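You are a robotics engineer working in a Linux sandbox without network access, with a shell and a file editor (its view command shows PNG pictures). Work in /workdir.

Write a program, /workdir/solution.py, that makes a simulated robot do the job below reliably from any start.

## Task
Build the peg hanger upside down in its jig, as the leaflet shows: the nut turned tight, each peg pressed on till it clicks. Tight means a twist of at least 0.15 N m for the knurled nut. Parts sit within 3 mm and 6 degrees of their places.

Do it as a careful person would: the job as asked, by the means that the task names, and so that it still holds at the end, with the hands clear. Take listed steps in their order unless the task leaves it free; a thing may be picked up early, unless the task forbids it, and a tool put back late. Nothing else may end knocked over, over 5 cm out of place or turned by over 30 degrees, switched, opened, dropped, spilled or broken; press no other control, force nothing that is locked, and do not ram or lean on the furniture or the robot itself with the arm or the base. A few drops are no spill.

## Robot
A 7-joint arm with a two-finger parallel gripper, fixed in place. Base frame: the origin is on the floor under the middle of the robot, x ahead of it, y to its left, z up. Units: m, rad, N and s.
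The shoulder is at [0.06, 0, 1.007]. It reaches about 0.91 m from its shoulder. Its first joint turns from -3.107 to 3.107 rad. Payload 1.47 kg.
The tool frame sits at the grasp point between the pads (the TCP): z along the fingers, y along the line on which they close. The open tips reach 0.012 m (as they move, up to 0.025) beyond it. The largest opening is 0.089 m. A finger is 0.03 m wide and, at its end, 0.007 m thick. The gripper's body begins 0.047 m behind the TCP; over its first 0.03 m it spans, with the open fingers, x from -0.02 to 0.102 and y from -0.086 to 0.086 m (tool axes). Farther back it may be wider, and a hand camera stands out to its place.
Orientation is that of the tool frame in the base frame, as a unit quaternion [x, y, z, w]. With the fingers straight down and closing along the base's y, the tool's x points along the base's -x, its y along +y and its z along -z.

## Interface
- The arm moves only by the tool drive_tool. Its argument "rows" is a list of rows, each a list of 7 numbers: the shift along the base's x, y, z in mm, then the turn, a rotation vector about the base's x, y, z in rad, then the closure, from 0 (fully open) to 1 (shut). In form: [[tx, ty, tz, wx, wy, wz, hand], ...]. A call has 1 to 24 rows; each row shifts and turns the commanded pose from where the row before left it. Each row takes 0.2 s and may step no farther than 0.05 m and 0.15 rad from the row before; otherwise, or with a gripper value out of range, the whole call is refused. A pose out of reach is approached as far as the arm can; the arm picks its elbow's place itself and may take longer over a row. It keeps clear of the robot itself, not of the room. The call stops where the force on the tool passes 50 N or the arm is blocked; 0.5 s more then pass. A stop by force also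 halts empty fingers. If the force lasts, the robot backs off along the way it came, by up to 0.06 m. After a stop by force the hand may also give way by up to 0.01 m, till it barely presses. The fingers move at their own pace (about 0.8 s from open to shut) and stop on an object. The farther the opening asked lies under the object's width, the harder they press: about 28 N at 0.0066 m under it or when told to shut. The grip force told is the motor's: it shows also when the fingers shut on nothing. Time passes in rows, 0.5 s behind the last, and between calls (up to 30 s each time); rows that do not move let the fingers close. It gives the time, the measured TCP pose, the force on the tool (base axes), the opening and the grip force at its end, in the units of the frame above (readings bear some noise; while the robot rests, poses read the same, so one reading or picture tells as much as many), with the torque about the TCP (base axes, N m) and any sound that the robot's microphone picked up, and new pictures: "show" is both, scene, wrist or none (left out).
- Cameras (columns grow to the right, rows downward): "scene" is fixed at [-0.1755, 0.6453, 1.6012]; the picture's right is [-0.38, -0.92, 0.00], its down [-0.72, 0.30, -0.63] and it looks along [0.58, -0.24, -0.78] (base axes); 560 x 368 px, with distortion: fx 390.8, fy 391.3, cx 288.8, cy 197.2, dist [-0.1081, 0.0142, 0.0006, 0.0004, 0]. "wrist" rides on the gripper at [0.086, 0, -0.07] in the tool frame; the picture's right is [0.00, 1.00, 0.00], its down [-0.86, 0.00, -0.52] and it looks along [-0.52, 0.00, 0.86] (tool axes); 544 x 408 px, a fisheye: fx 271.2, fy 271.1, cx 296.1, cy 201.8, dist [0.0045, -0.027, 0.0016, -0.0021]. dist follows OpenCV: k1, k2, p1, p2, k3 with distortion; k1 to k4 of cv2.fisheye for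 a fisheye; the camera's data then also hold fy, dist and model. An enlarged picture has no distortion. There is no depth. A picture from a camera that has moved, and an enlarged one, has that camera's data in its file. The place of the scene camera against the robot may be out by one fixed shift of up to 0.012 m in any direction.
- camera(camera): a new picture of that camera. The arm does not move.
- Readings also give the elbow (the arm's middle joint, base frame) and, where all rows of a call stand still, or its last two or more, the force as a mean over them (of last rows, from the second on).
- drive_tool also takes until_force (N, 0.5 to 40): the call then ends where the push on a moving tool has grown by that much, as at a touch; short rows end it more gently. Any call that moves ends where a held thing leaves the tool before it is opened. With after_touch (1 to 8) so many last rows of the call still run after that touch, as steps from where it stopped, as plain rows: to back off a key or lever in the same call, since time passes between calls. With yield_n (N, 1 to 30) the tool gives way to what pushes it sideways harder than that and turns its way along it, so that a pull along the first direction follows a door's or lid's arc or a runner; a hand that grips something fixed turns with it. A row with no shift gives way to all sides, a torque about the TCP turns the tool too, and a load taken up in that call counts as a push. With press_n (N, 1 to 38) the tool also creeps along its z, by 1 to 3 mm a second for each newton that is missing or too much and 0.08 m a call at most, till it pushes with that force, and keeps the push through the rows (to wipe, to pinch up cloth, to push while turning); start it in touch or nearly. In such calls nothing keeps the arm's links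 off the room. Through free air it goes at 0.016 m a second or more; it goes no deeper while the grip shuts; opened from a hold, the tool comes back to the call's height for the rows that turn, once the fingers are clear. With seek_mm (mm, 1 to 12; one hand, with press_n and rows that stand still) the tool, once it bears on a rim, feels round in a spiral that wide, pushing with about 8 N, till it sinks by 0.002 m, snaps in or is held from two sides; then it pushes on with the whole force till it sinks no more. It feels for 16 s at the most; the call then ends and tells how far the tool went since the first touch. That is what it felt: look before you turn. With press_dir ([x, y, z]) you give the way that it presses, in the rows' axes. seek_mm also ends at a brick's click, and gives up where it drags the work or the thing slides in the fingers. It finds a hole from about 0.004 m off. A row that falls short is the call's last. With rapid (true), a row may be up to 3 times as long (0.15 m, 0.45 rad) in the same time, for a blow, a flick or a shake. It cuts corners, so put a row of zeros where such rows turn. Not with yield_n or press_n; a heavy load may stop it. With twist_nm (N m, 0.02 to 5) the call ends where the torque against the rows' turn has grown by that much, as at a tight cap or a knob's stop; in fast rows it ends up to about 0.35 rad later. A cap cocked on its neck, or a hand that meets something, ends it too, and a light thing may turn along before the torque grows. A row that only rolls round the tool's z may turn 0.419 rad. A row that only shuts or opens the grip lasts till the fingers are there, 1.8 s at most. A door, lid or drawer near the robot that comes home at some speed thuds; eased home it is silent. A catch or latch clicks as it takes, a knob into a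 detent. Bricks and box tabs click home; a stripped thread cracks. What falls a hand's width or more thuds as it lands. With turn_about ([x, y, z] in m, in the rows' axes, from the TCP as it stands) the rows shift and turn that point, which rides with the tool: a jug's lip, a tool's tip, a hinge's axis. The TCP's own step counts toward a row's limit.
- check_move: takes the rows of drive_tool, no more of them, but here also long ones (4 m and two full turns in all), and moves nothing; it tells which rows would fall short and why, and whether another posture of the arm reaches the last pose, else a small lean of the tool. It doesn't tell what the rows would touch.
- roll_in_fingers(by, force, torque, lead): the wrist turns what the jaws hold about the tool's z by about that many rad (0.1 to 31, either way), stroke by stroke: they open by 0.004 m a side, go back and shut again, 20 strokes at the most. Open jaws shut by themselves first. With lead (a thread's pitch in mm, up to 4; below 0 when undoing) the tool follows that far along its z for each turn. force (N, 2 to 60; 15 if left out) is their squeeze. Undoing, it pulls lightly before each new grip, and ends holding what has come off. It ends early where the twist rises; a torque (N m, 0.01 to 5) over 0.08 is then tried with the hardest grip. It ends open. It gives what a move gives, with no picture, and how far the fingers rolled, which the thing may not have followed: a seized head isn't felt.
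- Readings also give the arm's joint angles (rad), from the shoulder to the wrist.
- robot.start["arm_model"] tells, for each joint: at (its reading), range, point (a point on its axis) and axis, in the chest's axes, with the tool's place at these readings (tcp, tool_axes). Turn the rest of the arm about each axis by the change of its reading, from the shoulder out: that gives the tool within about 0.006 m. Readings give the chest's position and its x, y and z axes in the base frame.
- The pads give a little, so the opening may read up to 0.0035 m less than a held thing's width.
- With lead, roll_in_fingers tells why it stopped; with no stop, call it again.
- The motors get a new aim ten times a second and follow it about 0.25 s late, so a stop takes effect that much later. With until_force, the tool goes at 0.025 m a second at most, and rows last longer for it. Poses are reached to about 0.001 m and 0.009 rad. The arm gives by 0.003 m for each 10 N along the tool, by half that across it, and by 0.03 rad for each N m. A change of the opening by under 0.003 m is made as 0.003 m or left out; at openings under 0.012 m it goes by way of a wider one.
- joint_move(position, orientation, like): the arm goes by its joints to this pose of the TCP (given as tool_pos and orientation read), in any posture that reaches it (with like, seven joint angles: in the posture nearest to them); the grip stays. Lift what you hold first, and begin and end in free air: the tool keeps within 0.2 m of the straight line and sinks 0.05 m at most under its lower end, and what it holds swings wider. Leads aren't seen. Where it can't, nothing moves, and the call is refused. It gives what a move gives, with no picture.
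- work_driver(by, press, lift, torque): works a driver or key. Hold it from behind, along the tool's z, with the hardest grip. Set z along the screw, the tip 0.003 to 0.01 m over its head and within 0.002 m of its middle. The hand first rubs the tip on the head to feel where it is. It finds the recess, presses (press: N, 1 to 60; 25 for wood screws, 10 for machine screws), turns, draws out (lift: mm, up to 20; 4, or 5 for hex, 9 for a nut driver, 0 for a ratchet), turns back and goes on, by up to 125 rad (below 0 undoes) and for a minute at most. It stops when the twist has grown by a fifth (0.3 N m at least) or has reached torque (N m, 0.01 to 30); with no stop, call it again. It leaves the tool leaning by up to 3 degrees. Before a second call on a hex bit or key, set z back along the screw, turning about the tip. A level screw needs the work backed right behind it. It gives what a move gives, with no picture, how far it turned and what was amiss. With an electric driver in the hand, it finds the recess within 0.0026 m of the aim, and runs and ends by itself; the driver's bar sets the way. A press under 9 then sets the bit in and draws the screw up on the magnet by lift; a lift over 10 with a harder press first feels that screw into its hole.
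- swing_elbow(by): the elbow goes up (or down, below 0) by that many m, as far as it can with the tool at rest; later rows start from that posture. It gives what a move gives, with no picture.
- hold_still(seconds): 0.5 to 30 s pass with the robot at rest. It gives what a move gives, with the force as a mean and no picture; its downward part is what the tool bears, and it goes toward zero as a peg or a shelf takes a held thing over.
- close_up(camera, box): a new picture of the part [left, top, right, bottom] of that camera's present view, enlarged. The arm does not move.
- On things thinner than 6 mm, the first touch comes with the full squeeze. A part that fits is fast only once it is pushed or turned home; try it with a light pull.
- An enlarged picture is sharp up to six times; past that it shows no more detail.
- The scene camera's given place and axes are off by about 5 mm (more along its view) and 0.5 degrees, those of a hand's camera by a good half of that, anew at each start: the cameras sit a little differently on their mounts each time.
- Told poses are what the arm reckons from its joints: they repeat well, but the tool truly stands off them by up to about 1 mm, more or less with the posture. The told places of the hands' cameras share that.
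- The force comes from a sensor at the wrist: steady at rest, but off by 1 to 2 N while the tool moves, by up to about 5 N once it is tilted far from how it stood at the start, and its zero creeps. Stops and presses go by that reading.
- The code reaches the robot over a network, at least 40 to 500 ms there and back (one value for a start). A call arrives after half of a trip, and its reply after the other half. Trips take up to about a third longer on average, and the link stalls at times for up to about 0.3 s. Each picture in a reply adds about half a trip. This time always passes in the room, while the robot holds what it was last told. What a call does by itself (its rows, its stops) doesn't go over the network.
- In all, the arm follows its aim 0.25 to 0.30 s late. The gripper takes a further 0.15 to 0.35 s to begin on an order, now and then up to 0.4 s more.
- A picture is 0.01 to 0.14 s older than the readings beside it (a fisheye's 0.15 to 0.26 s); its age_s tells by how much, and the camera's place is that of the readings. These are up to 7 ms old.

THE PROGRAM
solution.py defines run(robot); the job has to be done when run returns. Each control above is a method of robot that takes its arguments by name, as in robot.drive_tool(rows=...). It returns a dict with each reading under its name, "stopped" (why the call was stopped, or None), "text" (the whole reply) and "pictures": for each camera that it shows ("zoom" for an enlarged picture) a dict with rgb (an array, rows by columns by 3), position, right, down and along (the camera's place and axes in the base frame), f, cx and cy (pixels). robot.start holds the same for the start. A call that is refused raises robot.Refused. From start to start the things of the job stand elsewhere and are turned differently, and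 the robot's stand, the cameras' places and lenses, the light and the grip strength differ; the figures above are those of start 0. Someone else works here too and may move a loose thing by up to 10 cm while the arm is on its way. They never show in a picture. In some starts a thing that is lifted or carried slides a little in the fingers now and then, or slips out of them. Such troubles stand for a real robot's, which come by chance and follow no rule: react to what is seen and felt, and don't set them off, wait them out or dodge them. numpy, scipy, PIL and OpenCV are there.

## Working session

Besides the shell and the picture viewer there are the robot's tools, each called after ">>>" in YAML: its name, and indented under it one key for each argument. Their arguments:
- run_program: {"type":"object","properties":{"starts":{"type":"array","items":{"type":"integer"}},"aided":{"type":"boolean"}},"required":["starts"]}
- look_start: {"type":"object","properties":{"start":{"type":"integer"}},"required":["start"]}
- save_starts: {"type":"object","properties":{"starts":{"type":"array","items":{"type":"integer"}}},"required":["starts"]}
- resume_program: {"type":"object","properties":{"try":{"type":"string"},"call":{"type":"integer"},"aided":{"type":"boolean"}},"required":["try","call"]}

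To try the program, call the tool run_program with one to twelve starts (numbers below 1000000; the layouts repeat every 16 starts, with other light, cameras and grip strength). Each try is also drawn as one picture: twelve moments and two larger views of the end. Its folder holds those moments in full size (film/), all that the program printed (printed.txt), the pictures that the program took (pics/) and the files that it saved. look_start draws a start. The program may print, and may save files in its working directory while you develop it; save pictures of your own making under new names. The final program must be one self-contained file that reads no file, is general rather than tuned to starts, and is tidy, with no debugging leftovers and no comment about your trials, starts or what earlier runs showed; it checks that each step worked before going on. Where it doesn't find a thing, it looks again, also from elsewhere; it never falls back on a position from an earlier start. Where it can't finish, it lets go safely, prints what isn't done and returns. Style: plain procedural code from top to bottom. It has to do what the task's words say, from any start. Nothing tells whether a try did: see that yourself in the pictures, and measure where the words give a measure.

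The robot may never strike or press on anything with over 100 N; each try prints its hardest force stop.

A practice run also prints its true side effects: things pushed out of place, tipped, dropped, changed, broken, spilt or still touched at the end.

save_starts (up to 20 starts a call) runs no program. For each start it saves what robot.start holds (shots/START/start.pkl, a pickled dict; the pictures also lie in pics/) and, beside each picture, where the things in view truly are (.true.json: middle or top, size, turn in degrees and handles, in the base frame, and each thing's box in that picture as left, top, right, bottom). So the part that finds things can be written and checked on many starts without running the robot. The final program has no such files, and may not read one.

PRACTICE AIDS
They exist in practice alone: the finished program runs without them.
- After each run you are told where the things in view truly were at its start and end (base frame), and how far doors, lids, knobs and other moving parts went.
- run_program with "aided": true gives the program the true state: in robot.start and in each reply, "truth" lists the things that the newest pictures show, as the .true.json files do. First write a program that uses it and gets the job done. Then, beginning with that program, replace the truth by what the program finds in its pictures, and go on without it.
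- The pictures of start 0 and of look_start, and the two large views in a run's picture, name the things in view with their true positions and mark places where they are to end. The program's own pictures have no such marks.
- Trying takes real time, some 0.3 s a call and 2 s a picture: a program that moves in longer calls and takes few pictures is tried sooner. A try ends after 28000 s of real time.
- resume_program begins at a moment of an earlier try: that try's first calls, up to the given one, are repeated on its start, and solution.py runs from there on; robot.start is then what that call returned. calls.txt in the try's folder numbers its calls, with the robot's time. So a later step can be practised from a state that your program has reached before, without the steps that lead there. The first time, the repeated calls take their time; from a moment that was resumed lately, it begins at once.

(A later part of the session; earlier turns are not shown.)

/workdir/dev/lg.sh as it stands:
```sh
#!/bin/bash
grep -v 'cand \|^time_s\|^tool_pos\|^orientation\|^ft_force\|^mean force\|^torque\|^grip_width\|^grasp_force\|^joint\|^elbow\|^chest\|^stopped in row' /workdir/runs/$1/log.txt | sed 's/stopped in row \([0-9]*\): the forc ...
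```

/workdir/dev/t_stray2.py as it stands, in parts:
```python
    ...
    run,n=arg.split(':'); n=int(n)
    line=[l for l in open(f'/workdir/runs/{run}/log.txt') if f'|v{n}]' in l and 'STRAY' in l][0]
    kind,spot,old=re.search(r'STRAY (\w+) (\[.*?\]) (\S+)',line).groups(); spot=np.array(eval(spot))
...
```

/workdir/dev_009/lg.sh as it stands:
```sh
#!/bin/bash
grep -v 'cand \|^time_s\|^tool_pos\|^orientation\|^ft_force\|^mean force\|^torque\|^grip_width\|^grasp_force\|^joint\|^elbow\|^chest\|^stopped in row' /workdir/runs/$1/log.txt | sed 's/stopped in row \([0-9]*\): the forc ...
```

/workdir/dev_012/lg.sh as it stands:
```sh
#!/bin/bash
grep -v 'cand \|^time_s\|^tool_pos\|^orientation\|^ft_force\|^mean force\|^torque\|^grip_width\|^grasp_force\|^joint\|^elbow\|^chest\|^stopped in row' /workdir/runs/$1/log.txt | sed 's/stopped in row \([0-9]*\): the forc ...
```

>>> run_program:
  starts: [108,109,110,111,112]

```text
start 108: the program ran to its end; ended at 617 s after 279 calls; force stops 0; side effects: hanger arm3 is still touched; picture: runs/015_start108/film.png
truly, at the start (base frame, m): slotted hub middle [0.643, 0.223, 0.777], turned -45.0 degrees; curved hanger arm middle [0.321, 0.583, 0.772], turned -58.0 degrees; curved hanger arm middle [0.296, 0.559, 0.772], turned -58.0 degrees; curved hanger arm middle [0.271, 0.534, 0.772], turned -58.0 degrees; curved hanger arm middle [0.247, 0.509, 0.772], turned -58.0 degrees; curved hanger arm middle [0.222, 0.484, 0.772], turned -58.0 degrees; curved hanger arm middle [0.197, 0.46, 0.772], turned -58.0 degrees; curved hanger arm middle [0.172, 0.435, 0.772], turned -58.0 degrees; curved hanger arm middle [0.148, 0.41, 0.772], turned -58.0 degrees; clamp disc middle [0.712, 0.153, 0.769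], turned -45.0 degrees; clothes peg middle [0.514, 0.139, 0.796], turned -45.0 degrees; clothes peg middle [0.549, 0.104, 0.796], turned -45.0 degrees; clothes peg middle [0.585, 0.069, 0.796], turned -45.0 degrees; clothes peg middle [0.62, 0.033, 0.796], turned -45.0 degrees; clothes peg middle [0.465, 0.09, 0.796], turned -45.0 degrees; clothes peg middle [0.5, 0.054, 0.796], turned -45.0 degrees
truly, at the end (base frame, m): slotted hub middle [0.415, 0.31, 0.836], turned -45.0 degrees; curved hanger arm middle [0.322, 0.585, 0.772], turned -58.0 degrees; curved hanger arm middle [0.298, 0.56, 0.772], turned -58.0 degrees; curved hanger arm middle [0.24, 0.544, 0.91], turned 125.0 degrees; curved hanger arm middle [0.429, 0.237, 0.835], turned -89.0 degrees; curved hanger arm middle [0.477, 0.267, 0.835], turned -45.0 degrees; curved hanger arm middle [0.459, 0.371, 0.835], turned 45.0 degrees; clamp disc middle [0.714, 0.156, 0.769], turned -45.0 degrees; clothes peg middle [0.516, 0.141, 0.796], turned -45.0 degrees; clothes peg middle [0.552, 0.106, 0.796], turned -45.0 degrees; clothes peg middle [0.587, 0.071, 0.796], turned -45.0 degrees; clothes peg middle [0.622, 0.035, 0.796], turned -45.0 degrees; clothes peg middle [0.467, 0.092, 0.796], turned -45.0 degrees; clothes peg middle [0.502, 0.056, 0.796], turned -45.0 degrees; clothes peg middle [0.538, 0.021, 0.796], turned -45.0 degrees; clothes peg middle [0.573, -0.014, 0.796], turned -45.0 degrees
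arm 6: the arm does not stay upright
arm 6: the arm did not get there (None)
arm 6: the arm did not get there (None)
arm 6: the arm did not get there (None)
arm 6: the arm did not get there (None)
arm 6: the arm did not get there (None)
arm 6: the arm did not get there (None)
arm 6: the arm did not get there (None)
arm 6: the arm did not get there (None)
Stopped, as arm 6 went wrong again and again. Not done: arm 6, drop, arm 4.
standing clear: the arm did not get there (None)

start 109: the program ran to its end; ended at 1678 s after 832 calls; force stops 0; side effects: none; picture: runs/015_start109/film.png
truly, at the start (base frame, m): slotted hub middle [0.643, 0.364, 0.777], turned -45.0 degrees; curved hanger arm middle [0.321, 0.725, 0.772], turned -58.0 degrees; curved hanger arm middle [0.296, 0.7, 0.772], turned -58.0 degrees; curved hanger arm middle [0.271, 0.675, 0.772], turned -58.0 degrees; curved hanger arm middle [0.247, 0.651, 0.772], turned -58.0 degrees; curved hanger arm middle [0.222, 0.626, 0.772], turned -58.0 degrees; curved hanger arm middle [0.197, 0.601, 0.772], turned -58.0 degrees; curved hanger arm middle [0.172, 0.576, 0.772], turned -58.0 degrees; curved hanger arm middle [0.148, 0.552, 0.772], turned -58.0 degrees; clamp disc middle [0.712, 0.295, 0.769], turned -45.0 degrees; clothes peg middle [0.514, 0.281, 0.796], turned -45.0 degrees; clothes peg middle [0.549, 0.245, 0.796], turned -45.0 degrees; clothes peg middle [0.585, 0.21, 0.796], turned -45.0 degrees; clothes peg middle [0.62, 0.175, 0.796], turned -45.0 degrees; clothes peg middle [0.465, 0.231, 0.796], turned -45.0 degrees; clothes peg middle [0.5, 0.196, 0.796], turned -45.0 degrees
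truly, at the end (base frame, m): slotted hub middle [0.414, 0.45, 0.836], turned -46.0 degrees; curved hanger arm middle [0.078, 0.516, 0.756], turned -76.0 degrees; curved hanger arm middle [0.426, 0.376, 0.835], turned -90.0 degrees; curved hanger arm middle [0.402, 0.524, 0.835], turned 90.0 degrees; curved hanger arm middle [0.229, 0.575, 0.772], turned 120.0 degrees; curved hanger arm middle [0.353, 0.493, 0.835], turned 136.0 degrees; curved hanger arm middle [0.475, 0.406, 0.835], turned -44.0 degrees; curved hanger arm middle [0.458, 0.51, 0.835], turned 44.0 degrees; curved hanger arm middle [0.37, 0.389, 0.835], turned -136.0 degrees; clamp disc middle [0.712, 0.295, 0.769], turned -45.0 degrees; clothes peg middle [0.514, 0.281, 0.796], turned -45.0 degrees; clothes peg middle [0.549, 0.245, 0.796], turned -45.0 degrees; clothes peg middle [0.585, 0.21, 0.796], turned -45.0 degrees; clothes peg middle [0.62, 0.175, 0.796], turned -45.0 degrees; clothes peg middle [0.465, 0.231, 0.796], turned -45.0 degrees; clothes peg middle [0.5, 0.196, 0.796], turned -45.0 degrees
drop: the arm is not where it was
arm 4: the arm does not stay upright
arm 4: the arm does not stay upright
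arm 4: the arm does not stay upright
arm 4: the arm does not stay upright
arm 4: the arm does not stay upright
arm 4: the arm does not stay upright
arm 4: the arm does not stay upright
arm 4: the arm does not stay upright
arm 4: the arm does not stay upright
Stopped, as arm 4 went wrong again and again. Not done: arm 4.

start 110: the program ran to its end; ended at 359 s after 194 calls; force stops 0; side effects: none; picture: runs/015_start110/film.png
truly, at the start (base frame, m): slotted hub middle [0.562, -0.297, 0.777], turned -90.0 degrees; curved hanger arm middle [0.589, 0.186, 0.772], turned -103.0 degrees; curved hanger arm middle [0.554, 0.186, 0.772], turned -103.0 degrees; curved hanger arm middle [0.519, 0.186, 0.772], turned -103.0 degrees; curved hanger arm middle [0.484, 0.186, 0.772], turned -103.0 degrees; curved hanger arm middle [0.449, 0.186, 0.772], turned -103.0 degrees; curved hanger arm middle [0.414, 0.186, 0.772], turned -103.0 degrees; curved hanger arm middle [0.379, 0.186, 0.772], turned -103.0 degrees; curved hanger arm middle [0.344, 0.186, 0.772], turned -103.0 degrees; clamp disc middle [0.562, -0.395, 0.769], turned -90.0 degrees; clothes peg middle [0.412, -0.265, 0.796], turned -90.0 degrees; clothes peg middle [0.412, -0.315, 0.796], turned -90.0 degrees; clothes peg middle [0.412, -0.365, 0.796], turned -90.0 degrees; clothes peg middle [0.412, -0.415, 0.796], turned -90.0 degrees; clothes peg middle [0.342, -0.265, 0.796], turned -90.0 degrees; clothes peg middle [0.342, -0.315, 0.796], turned -90.0 degrees
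truly, at the end (base frame, m): slotted hub middle [0.46, -0.076, 0.836], turned -87.0 degrees; curved hanger arm middle [0.589, 0.186, 0.772], turned -103.0 degrees; curved hanger arm middle [0.401, 0.174, 0.774], turned -83.0 degrees; curved hanger arm middle [0.419, -0.138, 0.835], turned -133.0 degrees; curved hanger arm middle [0.55, 0.217, 0.774], turned 92.0 degrees; curved hanger arm middle [0.446, -0.003, 0.835], turned 91.0 degrees; curved hanger arm middle [0.475, -0.149, 0.835], turned -90.0 degrees; curved hanger arm middle [0.534, -0.061, 0.835], turned 0.0 degrees; curved hanger arm middle [0.387, -0.09, 0.835], turned -180.0 degrees; clamp disc middle [0.562, -0.395, 0.769], turned -90.0 degrees; clothes peg middle [0.412, -0.265, 0.796], turned -90.0 degrees; clothes peg middle [0.412, -0.315, 0.796], turned -90.0 degrees; clothes peg middle [0.412, -0.365, 0.796], turned -90.0 degrees; clothes peg middle [0.412, -0.415, 0.796], turned -90.0 degrees; clothes peg middle [0.342, -0.265, 0.796], turned -90.0 degrees; clothes peg middle [0.342, -0.315, 0.796], turned -90.0 degrees
arm 6: the arm did not get there (None)
arm 6: the arm did not get there (None)
arm 6: the arm did not get there (None)
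arm 6: the arm did not get there (None)
arm 6: the arm did not get there (None)
arm 6: the arm did not get there (None)
arm 6: the arm did not get there (None)
arm 6: the arm did not get there (None)
arm 6: the arm did not get there (None)
Stopped, as arm 6 went wrong again and again. Not done: arm 6, drop, arm 4.
standing clear: the arm did not get there (None)

start 111: the program ran to its end; ended at 374 s after 181 calls; force stops 0; side effects: hanger arm4 is still touched; picture: runs/015_start111/film.png
truly, at the start (base frame, m): slotted hub middle [0.607, 0.258, 0.777], turned -45.0 degrees; curved hanger arm middle [0.285, 0.619, 0.772], turned -58.0 degrees; curved hanger arm middle [0.261, 0.594, 0.772], turned -58.0 degrees; curved hanger arm middle [0.236, 0.569, 0.772], turned -58.0 degrees; curved hanger arm middle [0.211, 0.545, 0.772], turned -58.0 degrees; curved hanger arm middle [0.186, 0.52, 0.772], turned -58.0 degrees; curved hanger arm middle [0.162, 0.495, 0.772], turned -58.0 degrees; curved hanger arm middle [0.137, 0.47, 0.772], turned -58.0 degrees; curved hanger arm middle [0.112, 0.446, 0.772], turned -58.0 degrees; clamp disc middle [0.677, 0.189, 0.769], turned -45.0 degrees; clothes peg middle [0.479, 0.175, 0.796], turned -45.0 degrees; clothes peg middle [0.514, 0.139, 0.796], turned -45.0 degrees; clothes peg middle [0.549, 0.104, 0.796], turned -45.0 degrees; clothes peg middle [0.585, 0.069, 0.796], turned -45.0 degrees; clothes peg middle [0.429, 0.125, 0.796], turned -45.0 degrees; clothes peg middle [0.465, 0.09, 0.796], turned -45.0 degrees
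truly, at the end (base frame, m): curved hanger arm middle [0.285, 0.619, 0.772], turned -58.0 degrees; curved hanger arm middle [0.261, 0.594, 0.772], turned -58.0 degrees; curved hanger arm middle [0.237, 0.57, 0.772], turned -61.0 degrees; curved hanger arm middle [0.21, 0.576, 0.909], turned 123.0 degrees; clamp disc middle [0.677, 0.189, 0.769], turned -45.0 degrees; knurled nut middle [0.583, 0.163, 0.769], turned -45.0 degrees; peg hanger jig board middle [0.378, 0.343, 0.782], turned -45.0 degrees; peg hanger leaflet middle [0.62, 0.534, 0.873], turned -36.0 degrees
arm 2: the arm did not get there (None)
arm 2: the arm did not get there (None)
arm 2: the arm did not get there (None)
arm 2: the arm did not get there (None)
arm 2: the arm did not get there (None)
arm 2: the arm did not get there (None)
arm 2: the arm did not get there (None)
arm 2: the arm did not get there (None)
arm 2: the arm did not get there (None)
Stopped, as arm 2 went wrong again and again. Not done: arm 2, drop, arm 6, drop, arm 4.
standing clear: the arm did not get there (None)

start 112: the program ran to its end; ended at 263 s after 141 calls; force stops 0; side effects: hanger arm4 is still touched; picture: runs/015_start112/film.png
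truly, at the start (base frame, m): slotted hub middle [0.643, 0.364, 0.777], turned -45.0 degrees; curved hanger arm middle [0.321, 0.725, 0.772], turned -58.0 degrees; curved hanger arm middle [0.296, 0.7, 0.772], turned -58.0 degrees; curved hanger arm middle [0.271, 0.675, 0.772], turned -58.0 degrees; curved hanger arm middle [0.247, 0.651, 0.772], turned -58.0 degrees; curved hanger arm middle [0.222, 0.626, 0.772], turned -58.0 degrees; curved hanger arm middle [0.197, 0.601, 0.772], turned -58.0 degrees; curved hanger arm middle [0.172, 0.576, 0.772], turned -58.0 degrees; curved hanger arm middle [0.148, 0.552, 0.772], turned -58.0 degrees; clamp disc middle [0.712, 0.295, 0.769], turned -45.0 degrees; clothes peg middle [0.514, 0.281, 0.796], turned -45.0 degrees; clothes peg middle [0.549, 0.245, 0.796], turned -45.0 degrees; clothes peg middle [0.585, 0.21, 0.796], turned -45.0 degrees; clothes peg middle [0.62, 0.175, 0.796], turned -45.0 degrees; clothes peg middle [0.465, 0.231, 0.796], turned -45.0 degrees; clothes peg middle [0.5, 0.196, 0.796], turned -45.0 degrees
truly, at the end (base frame, m): slotted hub middle [0.414, 0.45, 0.836], turned -46.0 degrees; curved hanger arm middle [0.321, 0.725, 0.772], turned -58.0 degrees; curved hanger arm middle [0.296, 0.7, 0.772], turned -58.0 degrees; curved hanger arm middle [0.271, 0.675, 0.772], turned -58.0 degrees; curved hanger arm middle [0.261, 0.662, 0.91], turned 105.0 degrees; curved hanger arm middle [0.354, 0.494, 0.835], turned 134.0 degrees; curved hanger arm middle [0.475, 0.406, 0.835], turned -45.0 degrees; curved hanger arm middle [0.458, 0.51, 0.835], turned 45.0 degrees; curved hanger arm middle [0.371, 0.389, 0.835], turned -135.0 degrees; clamp disc middle [0.712, 0.295, 0.769], turned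 -45.0 degrees; clothes peg middle [0.514, 0.281, 0.796], turned -45.0 degrees; clothes peg middle [0.549, 0.245, 0.796], turned -45.0 degrees; clothes peg middle [0.585, 0.21, 0.796], turned -45.0 degrees; clothes peg middle [0.62, 0.175, 0.796], turned -45.0 degrees; clothes peg middle [0.465, 0.231, 0.796], turned -45.0 degrees; clothes peg middle [0.5, 0.196, 0.796], turned -45.0 degrees
arm 2: the arm did not get there (None)
arm 2: the arm did not get there (None)
arm 2: the arm did not get there (None)
arm 2: the arm did not get there (None)
arm 2: the arm did not get there (None)
arm 2: the arm did not get there (None)
arm 2: the arm did not get there (None)
arm 2: the arm did not get there (None)
arm 2: the arm did not get there (None)
Stopped, as arm 2 went wrong again and again. Not done: arm 2, drop, arm 6, drop, arm 4.
standing clear: the arm did not get there (None)
```

```bash
cd /workdir; for s in 111 112; do echo == $s; dev/lg.sh 015_start$s 330 | sed -n '/DROPPED/,$p' | head -40; tail -22 runs/015_start$s/joints.txt | head -14; done
```

```text
== 111
[ 198.1|v24] DROPPED arm [-286.72 -54.41 0. ]
[ 198.1|v24] == arm 2 0
[ 202.8|v25] survey [('arm', 257.0, 592.0, -43), ('arm', 282.0, 617.0, -43), ('arm', 232.0, 567.0, -43)]
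[ 202.8|v25] spots [(-307.0, -134.0, 2153), (-302.0, -63.0, 2212)]
[ 216.6|v28] STRAY arm [119.0, 512.0, 786.0] 0.96 (array([-298.29, -72.07, 8.21]), array([0.01, 1. , 0. ]))
[ 225.0|v29] close look arm 0.88 0.14 [-0.14 1.11 -0.23 0.37 0.01 -0.42]
[ 225.0|v29] grip arm room 50.77 lean 0.0 False 13.5 [ 52. -13.7 6.75]
[ 230.4|v29] gripped 13.9 28.2 [-0.3 0.4 0.7]
[ 240.9|v29] put aside arm [-339.55 -87.6 8.82] [-0.6 3.69 3.9 0.01 -0.12 -0.17] tilt 0.7 gap 0.28 hand (np.float64(2.3535379088016195), array([-0.62, 0.61, 0. ])) [1.026, 0.998, 0.389, 1.227, 0.115, 1.714, -1.007] [-0.3 0.8 1.1]
[ 248.6|v30] survey [('arm', 257.0, 592.0, -43), ('arm', 233.0, 567.0, -43)]
[ 248.6|v30] spots [(-335.0, -138.0, 1039), (-300.0, -108.0, 2202), (-290.0, -138.0, 554), (-97.0, 169.0, 1988)]
[ 262.3|v33] STRAY arm [88.0, 479.0, 786.0] 0.91 (array([-290.91, -115.63, 8. ]), array([ 0.01, 1. , -0. ]))
[ 269.3|v34] close look arm 0.73 0.14 [ 0.61 0.94 -0.27 0.14 0.09 -0.21]
[ 269.3|v34] grip arm room 46.38 lean 0.0 False 13.5 [ 52. -13.7 6.75]
[ 274.4|v34] gripped 13.9 28.2 [-0.2 0.5 0.6]
[ 287.6|v34] put aside arm [-178.97 19.58 8.82] [ 0.62 11.16 13.63 0.02 -0.17 0.17] tilt 0.7 gap 12.85 hand (np.float64(1.9600811893757606), array([ 0.34, -0.8 , 0. ])) [1.258, 0.457, 0.19, 2.124, -1.6, 0.782, 0.81] [ 1. -0.6 2.4]
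[ 295.5|v35] survey [('arm', 257.0, 592.0, -43), ('arm', 232.0, 568.0, -43), ('arm', 282.0, 616.0, -43)]
[ 295.5|v35] spots [(-316.0, -123.0, 435), (-268.0, -125.0, 1484), (-253.0, 69.0, 675), (-193.0, 41.0, 817)]
[ 309.4|v38] STRAY arm [270.0, 509.0, 786.0] 0.92 (array([-217.29, 60.03, 22.2 ]), array([0.01, 1. , 0.02]))
[ 318.4|v39] close look arm 0.92 0.04 [-0.44 1.15 -0.02 0.57 0.15 -0.45]
[ 318.4|v39] grip arm room 1.12 lean 0.14 False 13.5 [ 68.54 -12.54 6.75]
[ 324.0|v39] gripped 13.9 28.3 [0.4 0.5 1. ]
[ 331.1|v39] MISS [ 7.07 -2.58 103.39] None
[ 331.1|v39] !! arm 2 the arm did not get there (None)
[ 331.1|v39] == arm 2 1
[ 336.0|v39] MISS [ 7.07 -2.58 103.39] None
[ 336.0|v39] !! arm 2 the arm did not get there (None)
[ 336.0|v39] == arm 2 2
[ 340.7|v39] MISS [ 7.07 -2.58 103.39] None
[ 340.7|v39] !! arm 2 the arm did not get there (None)
[ 340.7|v39] == arm 2 3
[ 345.5|v39] MISS [ 7.07 -2.58 103.39] None
[ 345.5|v39] !! arm 2 the arm did not get there (None)
[ 345.5|v39] == arm 2 4
[ 350.4|v39] MISS [ 7.07 -2.58 103.39] None
[ 350.4|v39] !! arm 2 the arm did not get there (None)
[ 350.4|v39] == arm 2 5
[ 355.1|v39] MISS [ 7.07 -2.58 103.39] None
[ 355.1|v39] !! arm 2 the arm did not get there (None)
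[ 355.1|v39] == arm 2 6
322.6 1.333 0.525 -0.134 1.868 0.251 0.654 2.25 0.2536 0.551 0.8003 1.2341
324.0 1.333 0.525 -0.134 1.868 0.251 0.654 2.25 0.2537 0.5513 0.801 1.2341
329.6 2.384 0.408 -1.127 2.241 -0.831 -0.056 3.06 0.19 0.5797 0.9163 1.267
331.1 2.381 0.407 -1.126 2.243 -0.831 -0.056 3.06 0.1903 0.5796 0.9162 1.2669
334.4 2.381 0.407 -1.126 2.243 -0.831 -0.056 3.06 0.1903 0.5796 0.9162 1.2669
336.0 2.381 0.407 -1.126 2.243 -0.831 -0.056 3.06 0.1903 0.5796 0.9162 1.2669
339.1 2.381 0.407 -1.126 2.243 -0.831 -0.056 3.06 0.1903 0.5796 0.9162 1.2669
340.7 2.381 0.407 -1.126 2.243 -0.831 -0.056 3.06 0.1903 0.5796 0.9162 1.2669
343.9 2.381 0.407 -1.126 2.243 -0.831 -0.056 3.06 0.1903 0.5796 0.9162 1.2669
345.5 2.381 0.407 -1.126 2.243 -0.831 -0.056 3.06 0.1903 0.5796 0.9162 1.2669
348.8 2.381 0.407 -1.126 2.243 -0.831 -0.056 3.06 0.1903 0.5796 0.9162 1.2669
350.4 2.381 0.407 -1.126 2.243 -0.831 -0.056 3.06 0.1903 0.5796 0.9162 1.2669
353.5 2.381 0.407 -1.126 2.243 -0.831 -0.056 3.06 0.1903 0.5796 0.9162 1.2669
355.1 2.381 0.407 -1.126 2.243 -0.831 -0.056 3.06 0.1903 0.5796 0.9162 1.2669
== 112
[ 183.5|v24] DROPPED arm [-266.96 -58.35 0. ]
[ 183.5|v24] == arm 2 0
[ 187.8|v25] survey [('arm', 319.0, 723.0, -43), ('arm', 269.0, 673.0, -43), ('arm', 294.0, 698.0, -43)]
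[ 187.8|v25] spots [(-326.0, -136.0, 833), (-289.0, -54.0, 2350), (-272.0, -136.0, 1248)]
[ 201.2|v28] STRAY arm [171.0, 616.0, 785.0] 0.87 (array([-293.14, -59.13, 8.36]), array([0.01, 1. , 0.02]))
[ 208.8|v29] close look arm 0.94 0.14 [-0.16 1.02 0.08 0.42 -0.04 -0.38]
[ 208.8|v29] grip arm room 49.84 lean 0.01 False 13.5 [ 52. -13.7 6.75]
[ 213.4|v29] gripped 13.9 27.7 [ 0. 0. -0.5]
[ 223.3|v29] MISS [ -3.6 -2.08 102.71] None
[ 223.3|v29] !! arm 2 the arm did not get there (None)
[ 223.3|v29] == arm 2 1
[ 227.8|v29] MISS [ -3.6 -2.08 102.71] None
[ 227.8|v29] !! arm 2 the arm did not get there (None)
[ 227.8|v29] == arm 2 2
[ 232.0|v29] MISS [ -3.6 -2.08 102.71] None
[ 232.0|v29] !! arm 2 the arm did not get there (None)
[ 232.0|v29] == arm 2 3
[ 236.4|v29] MISS [ -3.6 -2.08 102.71] None
[ 236.4|v29] !! arm 2 the arm did not get there (None)
[ 236.4|v29] == arm 2 4
[ 240.8|v29] MISS [ -3.5 -2.08 102.71] None
[ 240.8|v29] !! arm 2 the arm did not get there (None)
[ 240.8|v29] == arm 2 5
[ 245.2|v29] MISS [ -3.6 -2.08 102.71] None
[ 245.2|v29] !! arm 2 the arm did not get there (None)
[ 245.2|v29] == arm 2 6
[ 249.7|v29] MISS [ -3.5 -2.08 102.71] None
[ 249.7|v29] !! arm 2 the arm did not get there (None)
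[ 249.7|v29] == arm 2 7
[ 254.0|v29] MISS [ -3.6 -2.08 102.71] None
[ 254.0|v29] !! arm 2 the arm did not get there (None)
[ 254.0|v29] == arm 2 8
[ 258.4|v29] MISS [ -3.6 -2.08 102.71] None
[ 258.4|v29] !! arm 2 the arm did not get there (None)
[ 262.7|v29] MISS [ -3.6 -1.98 102.71] None
213.4 1.194 0.735 0.248 1.546 -0.197 0.888 0.37 0.1703 0.6104 0.7864 1.1901
220.8 1.827 0.602 -0.471 1.646 -0.737 0.667 2.99 0.2434 0.6566 0.9149 1.222
221.9 1.974 0.668 -0.665 1.655 -0.627 0.604 3.063 0.2476 0.6597 0.9147 1.2111
223.3 1.972 0.667 -0.663 1.655 -0.627 0.604 3.063 0.2479 0.6595 0.9147 1.212
226.3 1.972 0.668 -0.663 1.655 -0.627 0.604 3.063 0.2479 0.6595 0.9147 1.212
227.8 1.972 0.668 -0.663 1.655 -0.627 0.604 3.063 0.2479 0.6595 0.9147 1.212
230.6 1.972 0.668 -0.663 1.655 -0.627 0.604 3.063 0.2479 0.6596 0.9147 1.212
232.0 1.972 0.668 -0.663 1.655 -0.627 0.604 3.063 0.2479 0.6595 0.9147 1.212
234.9 1.972 0.667 -0.663 1.655 -0.627 0.604 3.063 0.2479 0.6595 0.9147 1.212
236.4 1.972 0.668 -0.663 1.655 -0.627 0.604 3.063 0.2479 0.6595 0.9147 1.212
239.3 1.972 0.668 -0.663 1.655 -0.627 0.604 3.063 0.2479 0.6595 0.9147 1.212
240.8 1.972 0.667 -0.663 1.655 -0.627 0.604 3.063 0.248 0.6595 0.9147 1.212
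243.8 1.972 0.668 -0.663 1.655 -0.627 0.604 3.063 0.248 0.6595 0.9147 1.212
245.2 1.972 0.668 -0.663 1.655 -0.627 0.604 3.063 0.2479 0.6595 0.9147 1.212
```

```bash
cd /workdir; for s in 108 109 110; do echo == $s; dev/lg.sh 015_start$s 300 | sed -n '/DROPPED/,$p' | grep -v 'survey\|spots\|line_up\|REPLY' | head -60; done
```

```text
== 108
[ 214.6|v24] DROPPED arm [-263.9 -63.87 0. ]
[ 214.6|v24] == arm 2 0
[ 225.2|v26] close look arm 0.93 0.88 [-0.53 -0.03 0.05 0.01 -0.01 0.09]
[ 225.2|v26] grip arm room 40.52 lean 0.0 True 9.0 [38. -8.5 2.5]
[ 231.2|v26] gripped 9.2 28.2 [ 0.1 -0.3 0.8]
[ 234.7|v27] hold 0.89 [ 0.33 0.28 0.57 0.07 0.44 -0.15] slid 0.88 [ 0.57 0.27 0.16 0.06 0.43 -0.17] opening 9.2
[ 234.7|v27] hub 0.94 [ 0.34 -0.13 0.34 0.01 0.01 -0.2 ]
[ 239.9|v27] set_down gap 0.42 lateral [0.79 0.31] force [ 0.1 -0.3 1.3] TOUCH
[ 243.3|v28] placed arm 0.93 [ 0.09 0.97 1.29 -0.02 0.15 -0.38]
[ 243.3|v28] == drop 0
[ 247.4|v29] close look arm 0.9 0.87 [-0.39 0.15 0.03 0.02 -0.01 -0.04]
[ 247.4|v29] grip arm room 3.91 lean 0.0 True 9.0 [38. -8.5 2.5]
[ 253.4|v29] gripped 9.2 28.1 [ 0. -0.3 0.8]
[ 261.4|v29] DROPPED arm [-281. -61.92 0. ]
[ 261.4|v29] == arm 6 0
[ 282.1|v33] STRAY arm [150.0, 473.0, 786.0] 0.88 (array([-308.65, -70.86, 8.39]), array([ 0.01, 1. , -0. ]))
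[ 290.8|v34] close look arm 0.86 0.05 [ 0.06 1.25 0.08 -0.12 -0.03 -0.92]
[ 290.8|v34] grip arm room 52.37 lean 0.01 False 13.5 [ 52. -13.7 6.75]
[ 296.4|v34] gripped 14.0 28.1 [ 0. -0.1 0.8]
[ 311.7|v34] put aside arm [-240.45 37.6 8.82] [-1.07 20.21 10.89 -0.9 0.06 0.28] tilt 0.7 gap 16.76 hand (np.float64(-0.7717012444492911), array([ 0.64, -0.62, 0. ])) [-0.005, 1.815, 1.48, 2.41, -2.693, 1.67, 3.068] [ 0.7 -1.1 1.8]
[ 340.8|v38] STRAY arm [232.0, 549.0, 786.0] 0.86 (array([-288.22, 48.97, 8.09]), array([ 0.01, 1. , -0.01]))
[ 347.8|v39] close look arm 0.96 0.14 [ 0.26 0.86 -0.29 -0.36 -0.03 -0.4 ]
[ 347.8|v39] grip arm room 14.09 lean 0.0 False 13.5 [ 52. -13.7 6.75]
[ 353.5|v39] gripped 14.0 28.2 [-0.2 0. 0.7]
[ 365.4|v39] put aside arm [-240.45 37.6 8.82] [-0.19 21.5 12.67 -0.94 -0.21 0.29] tilt 0.7 gap 19.02 hand (np.float64(-0.7836222740701952), array([ 0.63, -0.62, 0. ])) [-0.002, 1.822, 1.487, 2.41, -2.695, 1.684, 3.07] [ 0.8 -0.9 1.6]
[ 394.2|v43] STRAY arm [230.0, 552.0, 786.0] 0.87 (array([-291.13, 49.86, 8.11]), array([ 0.01, 1. , -0.01]))
[ 401.3|v44] close look arm 0.92 0.14 [ 0.03 0.89 -0.04 -0.39 -0.01 -0.48]
[ 401.3|v44] grip arm room 13.93 lean 0.0 False 13.5 [ 52. -13.7 6.75]
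[ 407.0|v44] gripped 14.0 28.0 [ 0. -0.2 0.5]
[ 417.6|v44] put aside arm [-240.45 37.6 8.82] [-0.19 8.79 10.36 -0.26 -0.04 -0.05] tilt 0.7 gap 8.95 hand (np.float64(-0.783976682479408), array([ 0.62, -0.62, 0. ])) [0.005, 1.826, 1.477, 2.374, -2.693, 1.658, 3.063] [ 0.7 -1.1 1.7]
[ 446.6|v48] STRAY arm [240.0, 559.0, 786.0] 0.85 (array([-289.9 , 63.5 , 8.49]), array([ 0.01, 1. , -0.01]))
[ 454.1|v49] close look arm 0.95 0.14 [ 0.16 0.99 -0.09 -0.31 -0.01 -0.75]
[ 454.1|v49] grip arm room 0.21 lean 0.0 False 13.5 [ 52. -13.7 6.75]
[ 460.0|v49] gripped 14.0 27.6 [-0.1 -0.9 1.4]
[ 471.5|v49] put aside arm [-240.45 37.6 8.82] [ 1.63 4.53 9.41 -0.74 0.17 0.48] tilt 0.7 gap 4.96 hand (np.float64(-0.7708689372682603), array([ 0.64, -0.61, 0. ])) [0.0, 1.827, 1.461, 2.365, -2.714, 1.628, 3.061] [ 0.6 -1. 2.1]
[ 501.0|v53] STRAY arm [240.0, 563.0, 786.0] 0.91 (array([-293.6 , 67.5 , 8.13]), array([ 0.01, 1. , -0. ]))
[ 508.8|v54] close look arm 0.95 0.14 [ 0.26 1.09 -0.26 -0.01 0.02 -0.8 ]
[ 508.8|v54] grip arm room 2.25 lean 0.13 False 13.5 [ 68.54 -12.54 6.75]
[ 515.1|v54] gripped 14.0 28.1 [ 0.1 -0.3 1.1]
[ 526.4|v54] put aside arm [-240.45 37.6 8.82] [ 0.19 3.54 3.04 0.48 -0.3 -0.29] tilt 0.7 gap -0.38 hand (np.float64(-0.7307058380775133), array([ 0.71, -0.5 , 0. ])) [1.909, 0.674, -0.443, 2.368, 0.433, -0.607, 1.934] [ 0.9 -0.9 2.5]
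[ 530.4|v54] !! arm 6 the arm does not stay upright
[ 530.4|v54] == arm 6 1
[ 555.1|v58] STRAY arm [241.0, 561.0, 786.0] 0.86 (array([-290.4 , 65.75, 8.55]), array([0.01, 1. , 0. ]))
[ 562.5|v59] close look arm 0.95 0.14 [ 0.11 0.82 -0.09 -0.2 -0.08 -0.63]
[ 562.5|v59] grip arm room 0.36 lean 0.0 False 13.5 [ 52. -13.7 6.75]
[ 568.4|v59] gripped 14.0 27.9 [ 0.1 -0.3 0.5]
[ 575.8|v59] MISS [ 1.1 0.82 102.92] None
[ 575.8|v59] !! arm 6 the arm did not get there (None)
[ 575.8|v59] == arm 6 2
[ 581.0|v59] MISS [ 1. 0.82 102.92] None
[ 581.0|v59] !! arm 6 the arm did not get there (None)
[ 581.0|v59] == arm 6 3
[ 586.1|v59] MISS [ 1. 0.82 102.92] None
[ 586.1|v59] !! arm 6 the arm did not get there (None)
[ 586.1|v59] == arm 6 4
[ 591.1|v59] MISS [ 1. 0.82 102.92] None
[ 591.1|v59] !! arm 6 the arm did not get there (None)
[ 591.1|v59] == arm 6 5
[ 596.3|v59] MISS [ 1. 0.82 102.92] None
[ 596.3|v59] !! arm 6 the arm did not get there (None)
== 109
[ 211.0|v24] DROPPED arm [-287. -69.8 0. ]
[ 211.0|v24] == arm 2 0
[ 229.6|v28] STRAY arm [173.0, 604.0, 786.0] 0.91 (array([-269.15, -63.79, 8.57]), array([0.01, 1. , 0.02]))
[ 238.2|v29] close look arm 0.96 0.14 [ 0.29 0.52 -0.42 0.4 -0.03 0.1 ]
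[ 238.2|v29] grip arm room 53.88 lean 0.02 False 13.5 [ 52. -13.7 6.75]
[ 244.0|v29] gripped 14.1 28.0 [ 0.2 -0.1 0.2]
[ 253.7|v29] put aside arm [-178.97 19.58 8.82] [ 1.23 11.47 14.04 -0.3 -0.09 0.06] tilt 0.7 gap 13.45 hand (np.float64(1.963749774730039), array([ 0.33, -0.81, 0. ])) [1.798, 0.801, -0.518, 1.702, -1.012, 0.476, 0.403] [ 0.1 -0.2 0.8]
[ 266.0|v31] close look arm 0.9 0.86 [-1.27 0.08 0.13 0.01 -0.02 -0.04]
[ 266.0|v31] grip arm room 4.96 lean 0.12 True 9.0 [38. -8.5 2.5]
[ 272.1|v31] gripped 9.1 27.8 [-0.2 -0.1 0.3]
[ 275.8|v32] hold 0.93 [ 0.52 0.31 0.22 -0.44 0.69 -0.46] slid 0.94 [ 0.89 0.27 -0.67 -0.47 0.3 -0.45] opening 9.1
[ 275.8|v32] hub 0.92 [ 0.69 -0.06 0.69 0.01 0.04 -0.67]
[ 283.6|v32] set_down gap 0.47 lateral [0.28 0.27] force [-0.2 -0.3 0.4] TOUCH
[ 286.7|v33] placed arm 0.96 [-0.34 0.61 1.25 -0.13 -0.13 -0.12]
[ 286.7|v33] == drop 0
[ 291.1|v34] close look arm 0.97 0.81 [-1.49 0.46 0.08 0. -0.02 -0.2 ]
[ 291.1|v34] grip arm room 20.8 lean 0.24 True 9.0 [38. -8.5 2.5]
[ 296.9|v34] gripped 9.1 28.2 [0.3 0.1 1.8]
[ 304.1|v34] DROPPED arm [-251.32 -57.07 0. ]
[ 304.1|v34] == arm 6 0
[ 312.1|v36] close look arm 0.96 0.87 [-1.15 0.25 0.17 0.01 -0.03 -0.14]
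[ 312.1|v36] grip arm room 0.18 lean 0.0 True 9.0 [38. -8.5 2.5]
[ 318.1|v36] gripped 9.1 27.5 [-0.1 -0.2 0.4]
[ 326.2|v37] hold 0.94 [ 0.51 -0.73 0.12 0.14 0.55 -0.57] slid 0.96 [ 0.68 -0.67 -0.19 0.04 0.59 -0.67] opening 9.1
[ 326.2|v37] hub 0.92 [-0.69 0.27 0.59 -0.03 -0.01 0.51]
[ 332.9|v37] set_down gap 0.76 lateral [0.71 0.03] force [-0.2 -0.3 0.8] TOUCH
[ 335.9|v38] placed arm 0.94 [-0.21 -0.43 1.37 -0.26 0.12 -0.23]
[ 335.9|v38] == drop 0
[ 344.4|v39] close look arm 0.9 0.97 [ 0.68 -0.05 0.32 0.01 0.04 0.35]
[ 344.4|v39] grip arm room 27.11 lean 0.0 False 9.0 [38. -8.86 2.75]
[ 350.4|v39] gripped 9.1 27.7 [ 0. -0.2 0.4]
[ 360.3|v39] put aside arm [-205.45 -74.84 0. ] [ 0.38 -0.37 0.18 0.03 -0.18 0.44] tilt 0.0 gap 2.89 hand (np.float64(2.245614786241652), array([0., 0., 0.])) [1.375, 0.625, -0.044, 1.702, 0.037, 0.813, -0.932] [ 0. -0.3 0.9]
[ 377.0|v41] close look arm 0.0 -0.07 [ 1.73 1.8 0.01 -0. -0. 4.09]
[ 377.0|v41] !! drop the arm is not where it was
[ 377.0|v41] == drop 1
[ 377.0|v41] == arm 4 0
[ 391.8|v43] close look arm 0.9 0.99 [ 1.29 -0.15 0.27 0. 0.03 -0.09]
[ 391.8|v43] grip arm room 17.97 lean 0.0 False 9.0 [38. -8.86 2.75]
[ 397.9|v43] gripped 9.1 27.8 [ 0.2 -0.2 0.4]
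[ 407.2|v43] put aside arm [-170.45 -44.84 0. ] [-0.25 -1.32 -0.02 -0.26 -0.05 0.66] tilt 0.0 gap 2.27 hand (np.float64(2.252754233787596), array([ 0., -0., 0.])) [1.288, 0.651, -0.033, 1.66, 0.026, 0.829, -1.009] [0.1 0.1 0.7]
[ 419.6|v45] close look arm 0.92 1.0 [ 0.96 0.02 0.25 0. 0.03 -0. ]
[ 419.6|v45] grip arm room 26.44 lean 0.0 False 9.0 [38. -8.86 2.75]
[ 425.4|v45] gripped 9.1 27.7 [0.3 0.1 0.3]
[ 434.7|v45] put aside arm [-170.45 -44.84 0. ] [ 0.08 -1. 0.03 -0.12 -0.11 0.35] tilt 0.0 gap 3.29 hand (np.float64(2.243812287437375), array([ 0., -0., 0.])) [1.278, 0.651, -0.019, 1.656, 0.016, 0.833, -0.993] [ 0.3 -0.1 0.7]
[ 447.1|v47] close look arm 0.92 0.99 [ 0.92 -0.16 0.19 0. 0.02 0.01]
[ 447.1|v47] grip arm room 26.61 lean 0.0 False 9.0 [38. -8.86 2.75]
[ 452.9|v47] gripped 9.1 27.8 [0.2 0.1 0.3]
[ 461.7|v47] put aside arm [-170.45 -44.84 0. ] [ 0.4 -0.88 0.13 -0.11 -0.02 0.59] tilt 0.0 gap 2.82 hand (np.float64(2.245614786241652), array([0.01, 0. , 0. ])) [1.269, 0.649, -0.01, 1.66, 0.014, 0.829, -0.995] [0.3 0.3 0.6]
[ 474.9|v49] close look arm 0.94 1.0 [ 1.55 0.15 0.15 0. 0.02 -0.02]
[ 474.9|v49] grip arm room 27.05 lean 0.0 False 9.0 [38. -8.86 2.75]
[ 480.9|v49] gripped 9.1 27.2 [0.1 0.1 0.1]
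[ 490.2|v49] put aside arm [-170.45 -44.84 0. ] [ 0.81 -0.94 -0.07 0. 0.02 0.53] tilt 0.0 gap 2.32 hand (np.float64(2.2500877980717164), array([0., 0., 0.])) [1.264, 0.656, 0.0, 1.651, 0.0, 0.836, -0.986] [ 0.3 -0.1 0.8]
[ 503.1|v51] close look arm 0.92 1.0 [1.36 0.06 0.2 0. 0.03 0.03]
[ 503.1|v51] grip arm room 27.36 lean 0.0 False 9.0 [38. -8.86 2.75]
[ 508.8|v51] gripped 9.1 27.7 [0.2 0. 0.3]
[ 518.1|v51] put aside arm [-170.45 -44.84 0. ] [-0.14 -0.76 0.29 -0.05 0.03 0.36] tilt 0.0 gap 3.17 hand (np.float64(2.2438122874373754), array([0., 0., 0.])) [1.255, 0.649, 0.007, 1.66, -0.003, 0.829, -0.983] [-0.1 0.1 0.4]
[ 521.9|v51] !! arm 4 the arm does not stay upright
[ 521.9|v51] == arm 4 1
[ 530.8|v53] close look arm 0.92 1.0 [ 1.41 -0.28 0.27 0. 0.03 0.02]
[ 530.8|v53] grip arm room 26.46 lean 0.0 False 9.0 [38. -8.86 2.75]
== 110
[ 197.7|v24] DROPPED arm [-284.87 -64.7 0. ]
[ 197.7|v24] == arm 2 0
[ 213.8|v28] STRAY arm [333.0, 231.0, 786.0] 0.24 (array([-299.72, -206.43, 50.6 ]), array([ 0.43, 0.15, -0.89]))
[ 227.6|v31] STRAY arm [324.0, 263.0, 786.0] 0.34 (array([-333.05, -224.38, 24.31]), array([ 0.13, -0.99, 0.02]))
[ 235.1|v32] close look arm 0.95 0.85 [ 0.66 -0.92 0.19 0.02 -0.01 0.16]
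[ 235.1|v32] grip arm room 4.85 lean 0.0 True 9.0 [38. -8.5 2.5]
[ 240.5|v32] gripped 9.3 27.8 [ 0.1 -0.3 0.3]
[ 243.9|v33] hold 0.93 [-0.1 -0.34 -0.15 -0.18 0.9 -0.42] slid 0.91 [-0.22 -0.29 0.39 -0.14 1.43 -0.5 ] opening 9.3
[ 243.9|v33] hub 0.9 [ 0.19 0.53 0.98 -0.04 0.01 -0.09]
[ 248.9|v33] set_down gap 0.89 lateral [0.53 0.17] force [ 0.4 -0.4 0.2] TOUCH
[ 251.8|v34] placed arm 0.95 [-0.35 0.97 1.26 0.3 0.34 -0.59]
[ 251.8|v34] == drop 0
[ 255.5|v35] close look arm 0.97 0.86 [ 0.92 -1.12 0.1 0.02 0. 0.2 ]
[ 255.5|v35] grip arm room 4.95 lean 0.0 True 9.0 [38. -8.5 2.5]
[ 260.9|v35] gripped 9.3 27.7 [ 0.5 -0.5 0.1]
[ 268.3|v35] DROPPED arm [-249.71 -50.95 0. ]
[ 268.3|v35] == arm 6 0
[ 286.0|v39] STRAY arm [353.0, 221.0, 786.0] 0.87 (array([-312.71, -123.47, 8.44]), array([0.01, 1. , 0.01]))
[ 293.4|v40] close look arm 0.93 0.05 [-0.23 1.14 -0.13 0.11 0.04 -0.57]
[ 293.4|v40] grip arm room 86.71 lean 0.0 False 13.5 [ 52. -13.7 6.75]
[ 298.7|v40] gripped 13.9 27.6 [ 0.3 -0.8 -0.1]
[ 311.2|v40] put aside arm [-240.45 67.6 8.82] [0.51 3.96 3.31 0.1 0.18 0.02] tilt 0.7 gap 0.1 hand (np.float64(-1.558315989570998), array([ 0.01, -0.87, 0. ])) [-1.482, -0.887, 2.087, 2.587, -0.051, -0.545, 2.649] [ 0.1 -0.5 0.3]
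[ 325.0|v40] MISS [-21.85 13.1 -30.39] None
[ 325.0|v40] !! arm 6 the arm did not get there (None)
[ 325.0|v40] == arm 6 1
[ 328.7|v40] MISS [-21.75 13.2 -30.39] None
[ 328.7|v40] !! arm 6 the arm did not get there (None)
[ 328.7|v40] == arm 6 2
[ 332.4|v40] MISS [-22.75 14.7 -30.49] None
[ 332.4|v40] !! arm 6 the arm did not get there (None)
[ 332.4|v40] == arm 6 3
[ 336.2|v40] MISS [-23.45 14.7 -30.49] None
[ 336.2|v40] !! arm 6 the arm did not get there (None)
[ 336.2|v40] == arm 6 4
[ 340.1|v40] MISS [-23.25 15.6 -30.39] None
[ 340.1|v40] !! arm 6 the arm did not get there (None)
[ 340.1|v40] == arm 6 5
[ 344.0|v40] MISS [-24.45 16.1 -30.39] None
[ 344.0|v40] !! arm 6 the arm did not get there (None)
[ 344.0|v40] == arm 6 6
[ 347.9|v40] MISS [-24.95 16.8 -30.49] None
[ 347.9|v40] !! arm 6 the arm did not get there (None)
[ 347.9|v40] == arm 6 7
[ 351.7|v40] MISS [-25.95 17.3 -30.39] None
[ 351.7|v40] !! arm 6 the arm did not get there (None)
[ 351.7|v40] == arm 6 8
[ 355.5|v40] MISS [-26.25 18.4 -30.29] None
[ 355.5|v40] !! arm 6 the arm did not get there (None)
[ 358.6|v40] MISS [ -1.3 1. -30.3] None
```

```bash
cd /workdir; grep -H '!!' runs/009*/log.txt runs/010*/log.txt runs/011*/log.txt runs/012*/log.txt | sed 's#runs/##; s#/log.txt##' | awk -F: '{c[$1]++; if (c[$1]<=4) print}' | cut -c1-150; for r in runs/010* runs/011* runs/012*; do echo -n "$r: "; tail -1 $r/printed.txt | cut -c1-100; done
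```

```text
009_start0:[ 830.9|v64] !! peg no loose peg is to be seen
009_start0:[ 842.2|v66] !! peg no loose peg is to be seen
009_start0:[ 854.7|v68] !! peg no loose peg is to be seen
009_start0:[ 865.8|v70] !! peg no loose peg is to be seen
009_start6:[ 539.3|v48] !! peg a part slipped out of the fingers
010_start17:[ 185.9|v25] !! arm 5 the arm did not go down
010_start17:[ 754.8|v64] !! peg 8 the peg slipped out of the fingers
010_start18:[ 672.7|v55] !! peg 5 the arm did not get there (None)
010_start18:[ 720.6|v57] !! peg 5 the peg did not click
010_start18:[ 745.5|v58] !! peg 5 the peg did not click
010_start18:[ 813.2|v61] !! peg 5 the peg did not click
010_start19:[ 607.9|v57] !! peg 6 the peg slipped out of the fingers
010_start24:[  98.0|v10] !! hub the hub did not go down
010_start24:[ 209.3|v23] !! arm 4 the arm did not go down
010_start24:[ 322.1|v33] !! arm 7 the arm did not go down
010_start25:[ 652.0|v55] !! peg 5 the peg did not click
010_start25:[ 654.6|v56] !! peg 5 the peg cannot be made out in the fingers
010_start25:[ 657.5|v57] !! peg 5 the peg cannot be made out in the fingers
010_start25:[ 681.1|v59] !! peg 5 the peg is not where it was
010_start29:[  80.6|v12] !! arm 1 the arm is not where it was
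010_start29:[ 700.6|v57] !! peg 5 the arm did not get there (None)
010_start29:[ 745.4|v59] !! peg 5 the peg did not click
010_start29:[ 747.0|v59] !! peg 5 the arm did not get there (None)
011_start32:[ 258.6|v30] !! drop the peg slipped out of the fingers
011_start32:[ 344.0|v35] !! peg 6 row 6 steps farther than a row can; nothing moved
011_start32:[ 344.0|v35] !! peg 6 row 6 steps farther than a row can; nothing moved
011_start32:[ 344.0|v35] !! peg 6 row 6 steps farther than a row can; nothing moved
011_start33:[  64.9|v9] !! hub the hub slipped out of the fingers
011_start33:[ 101.3|v14] !! arm 1 the arm is not where it was
011_start34:[ 298.9|v33] !! peg 6 row 6 steps farther than a row can; nothing moved
011_start34:[ 298.9|v33] !! peg 6 row 6 steps farther than a row can; nothing moved
011_start34:[ 298.9|v33] !! peg 6 row 6 steps farther than a row can; nothing moved
011_start34:[ 298.9|v33] !! peg 6 row 6 steps farther than a row can; nothing moved
011_start35:[ 174.3|v19] !! arm 5 the arm did not go down
011_start35:[ 322.3|v33] !! peg 6 the peg is not where it was
011_start35:[ 490.1|v44] !! peg 3 the fingers met something on the way to the peg on its edge
011_start35:[ 578.1|v53] !! peg 3 the peg on its edge is not where it was
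011_start36:[ 261.2|v32] !! peg 6 the peg is not where it was
011_start36:[ 317.6|v35] !! peg 6 row 6 steps farther than a row can; nothing moved
011_start36:[ 317.6|v35] !! peg 6 row 6 steps farther than a row can; nothing moved
011_start36:[ 317.6|v35] !! peg 6 row 6 steps farther than a row can; nothing moved
011_start37:[ 423.3|v41] !! peg 3 the fingers met something on the way to the peg on its edge
011_start37:[ 467.7|v46] !! peg 3 the arm did not get there (None)
011_start37:[ 506.4|v50] !! peg 3 the arm did not get there (None)
011_start37:[ 547.0|v54] !! peg 3 the arm did not get there (None)
011_start39:[ 307.4|v33] !! peg 6 the peg is not where it was
011_start39:[ 483.6|v44] !! peg 3 the fingers met something on the way to the peg on its edge
011_start39:[ 497.0|v46] !! peg 3 the peg is not where it was
011_start39:[ 618.7|v55] !! peg 3 the fingers did not close on the peg on its edge
011_start41:[ 409.6|v41] !! peg 3 the fingers met something on the way to the peg on its edge
011_start41:[ 512.4|v50] !! peg 3 the arm did not get there (None)
011_start42:[ 270.4|v32] !! peg 6 the peg is not where it was
011_start42:[ 299.1|v35] !! peg 6 the peg on its face is not where it was
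011_start42:[ 352.5|v38] !! peg 6 the arm did not get there (stopped in row 1: the arm was blocked (arm near the robot's body); the commanded pose is 
011_start42:[ 366.7|v40] !! peg 6 the peg is not where it was
011_start44:[ 296.5|v33] !! peg 6 the fingers met something on the way to the peg on its face
011_start44:[ 310.6|v35] !! peg 6 the peg is not where it was
011_start44:[ 458.7|v46] !! peg 6 the peg on its edge is not where it was
011_start44:[ 490.3|v49] !! peg 6 the peg on its face is not where it was
011_start45:[ 110.9|v13] !! arm 1 the arm did not go down
011_start45:[ 215.7|v23] !! arm 6 the arm did not go down
011_start45:[ 383.5|v41] !! peg 6 the peg is not where it was
011_start45:[ 407.0|v44] !! peg 6 the peg on its face is not where it was
011_start46:[ 273.1|v33] !! peg 6 the fingers met something on the way to the peg on its edge
011_start46:[ 351.7|v42] !! peg 6 the peg on its edge is not where it was
011_start46:[ 436.2|v51] !! peg 6 the fingers met something on the way to the peg on its edge
011_start46:[ 470.6|v54] !! peg 6 the fingers met something on the way to the peg on its edge
012_start57:[ 628.5|v60] !! peg 8 the peg slipped out of the fingers
012_start61:[ 226.6|v30] !! arm 6 the arm is not to be seen at its place
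012_start61:[ 279.1|v33] !! arm 6 the arm did not go down
012_start61:[ 306.6|v34] !! arm 6 the arm did not go down
012_start61:[ 368.0|v37] !! arm 6 the arm did not go down
012_start63:[ 298.4|v31] !! arm 7 the arm did not go down
012_start63:[ 328.9|v34] !! arm 8 the arm slipped out of the fingers
runs/010_start17: standing clear: the arm did not get there (None)
runs/010_start18: standing clear: the arm did not get there (None)
runs/010_start19: The hanger is built.
runs/010_start20: The hanger is built.
runs/010_start23: The hanger is built.
runs/010_start24: The hanger is built.
runs/010_start25: Stopped, as peg 5 went wrong again and again. Not done: peg 5, peg 6, peg 7, peg 8.
runs/010_start26: The hanger is built.
runs/010_start27: The hanger is built.
runs/010_start28: The hanger is built.
runs/010_start29: Stopped, as no loose peg is to be found. Not done: peg 7, peg 8.
runs/010_start30: The hanger is built.
runs/011_start32: standing clear: row 6 steps farther than a row can; nothing moved
runs/011_start33: The hanger is built.
runs/011_start34: standing clear: row 6 steps farther than a row can; nothing moved
runs/011_start35: The hanger is built.
runs/011_start36: standing clear: row 6 steps farther than a row can; nothing moved
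runs/011_start37: standing clear: the arm did not get there (None)
runs/011_start39: The hanger is built.
runs/011_start41: The hanger is built.
runs/011_start42: standing clear: row 6 steps farther than a row can; nothing moved
runs/011_start44: standing clear: row 6 steps farther than a row can; nothing moved
runs/011_start45: standing clear: the arm did not get there (None)
runs/011_start46: Stopped, as peg 6 went wrong again and again. Not done: peg 6, drop, peg 3.
runs/012_start52: The hanger is built.
runs/012_start53: The hanger is built.
runs/012_start54: The hanger is built.
runs/012_start55: The hanger is built.
runs/012_start56: The hanger is built.
runs/012_start57: The hanger is built.
runs/012_start58: The hanger is built.
runs/012_start59: The hanger is built.
runs/012_start60: The hanger is built.
runs/012_start61: Stopped, as arm 6 went wrong again and again. Not done: arm 6, arm 7, arm 8, clamp disc, nut, peg 5,
runs/012_start62: The hanger is built.
runs/012_start63: Stopped, as no loose arm is to be found. Not done: arm 8, clamp disc, nut, peg 5, peg 4, peg 6, peg 
```

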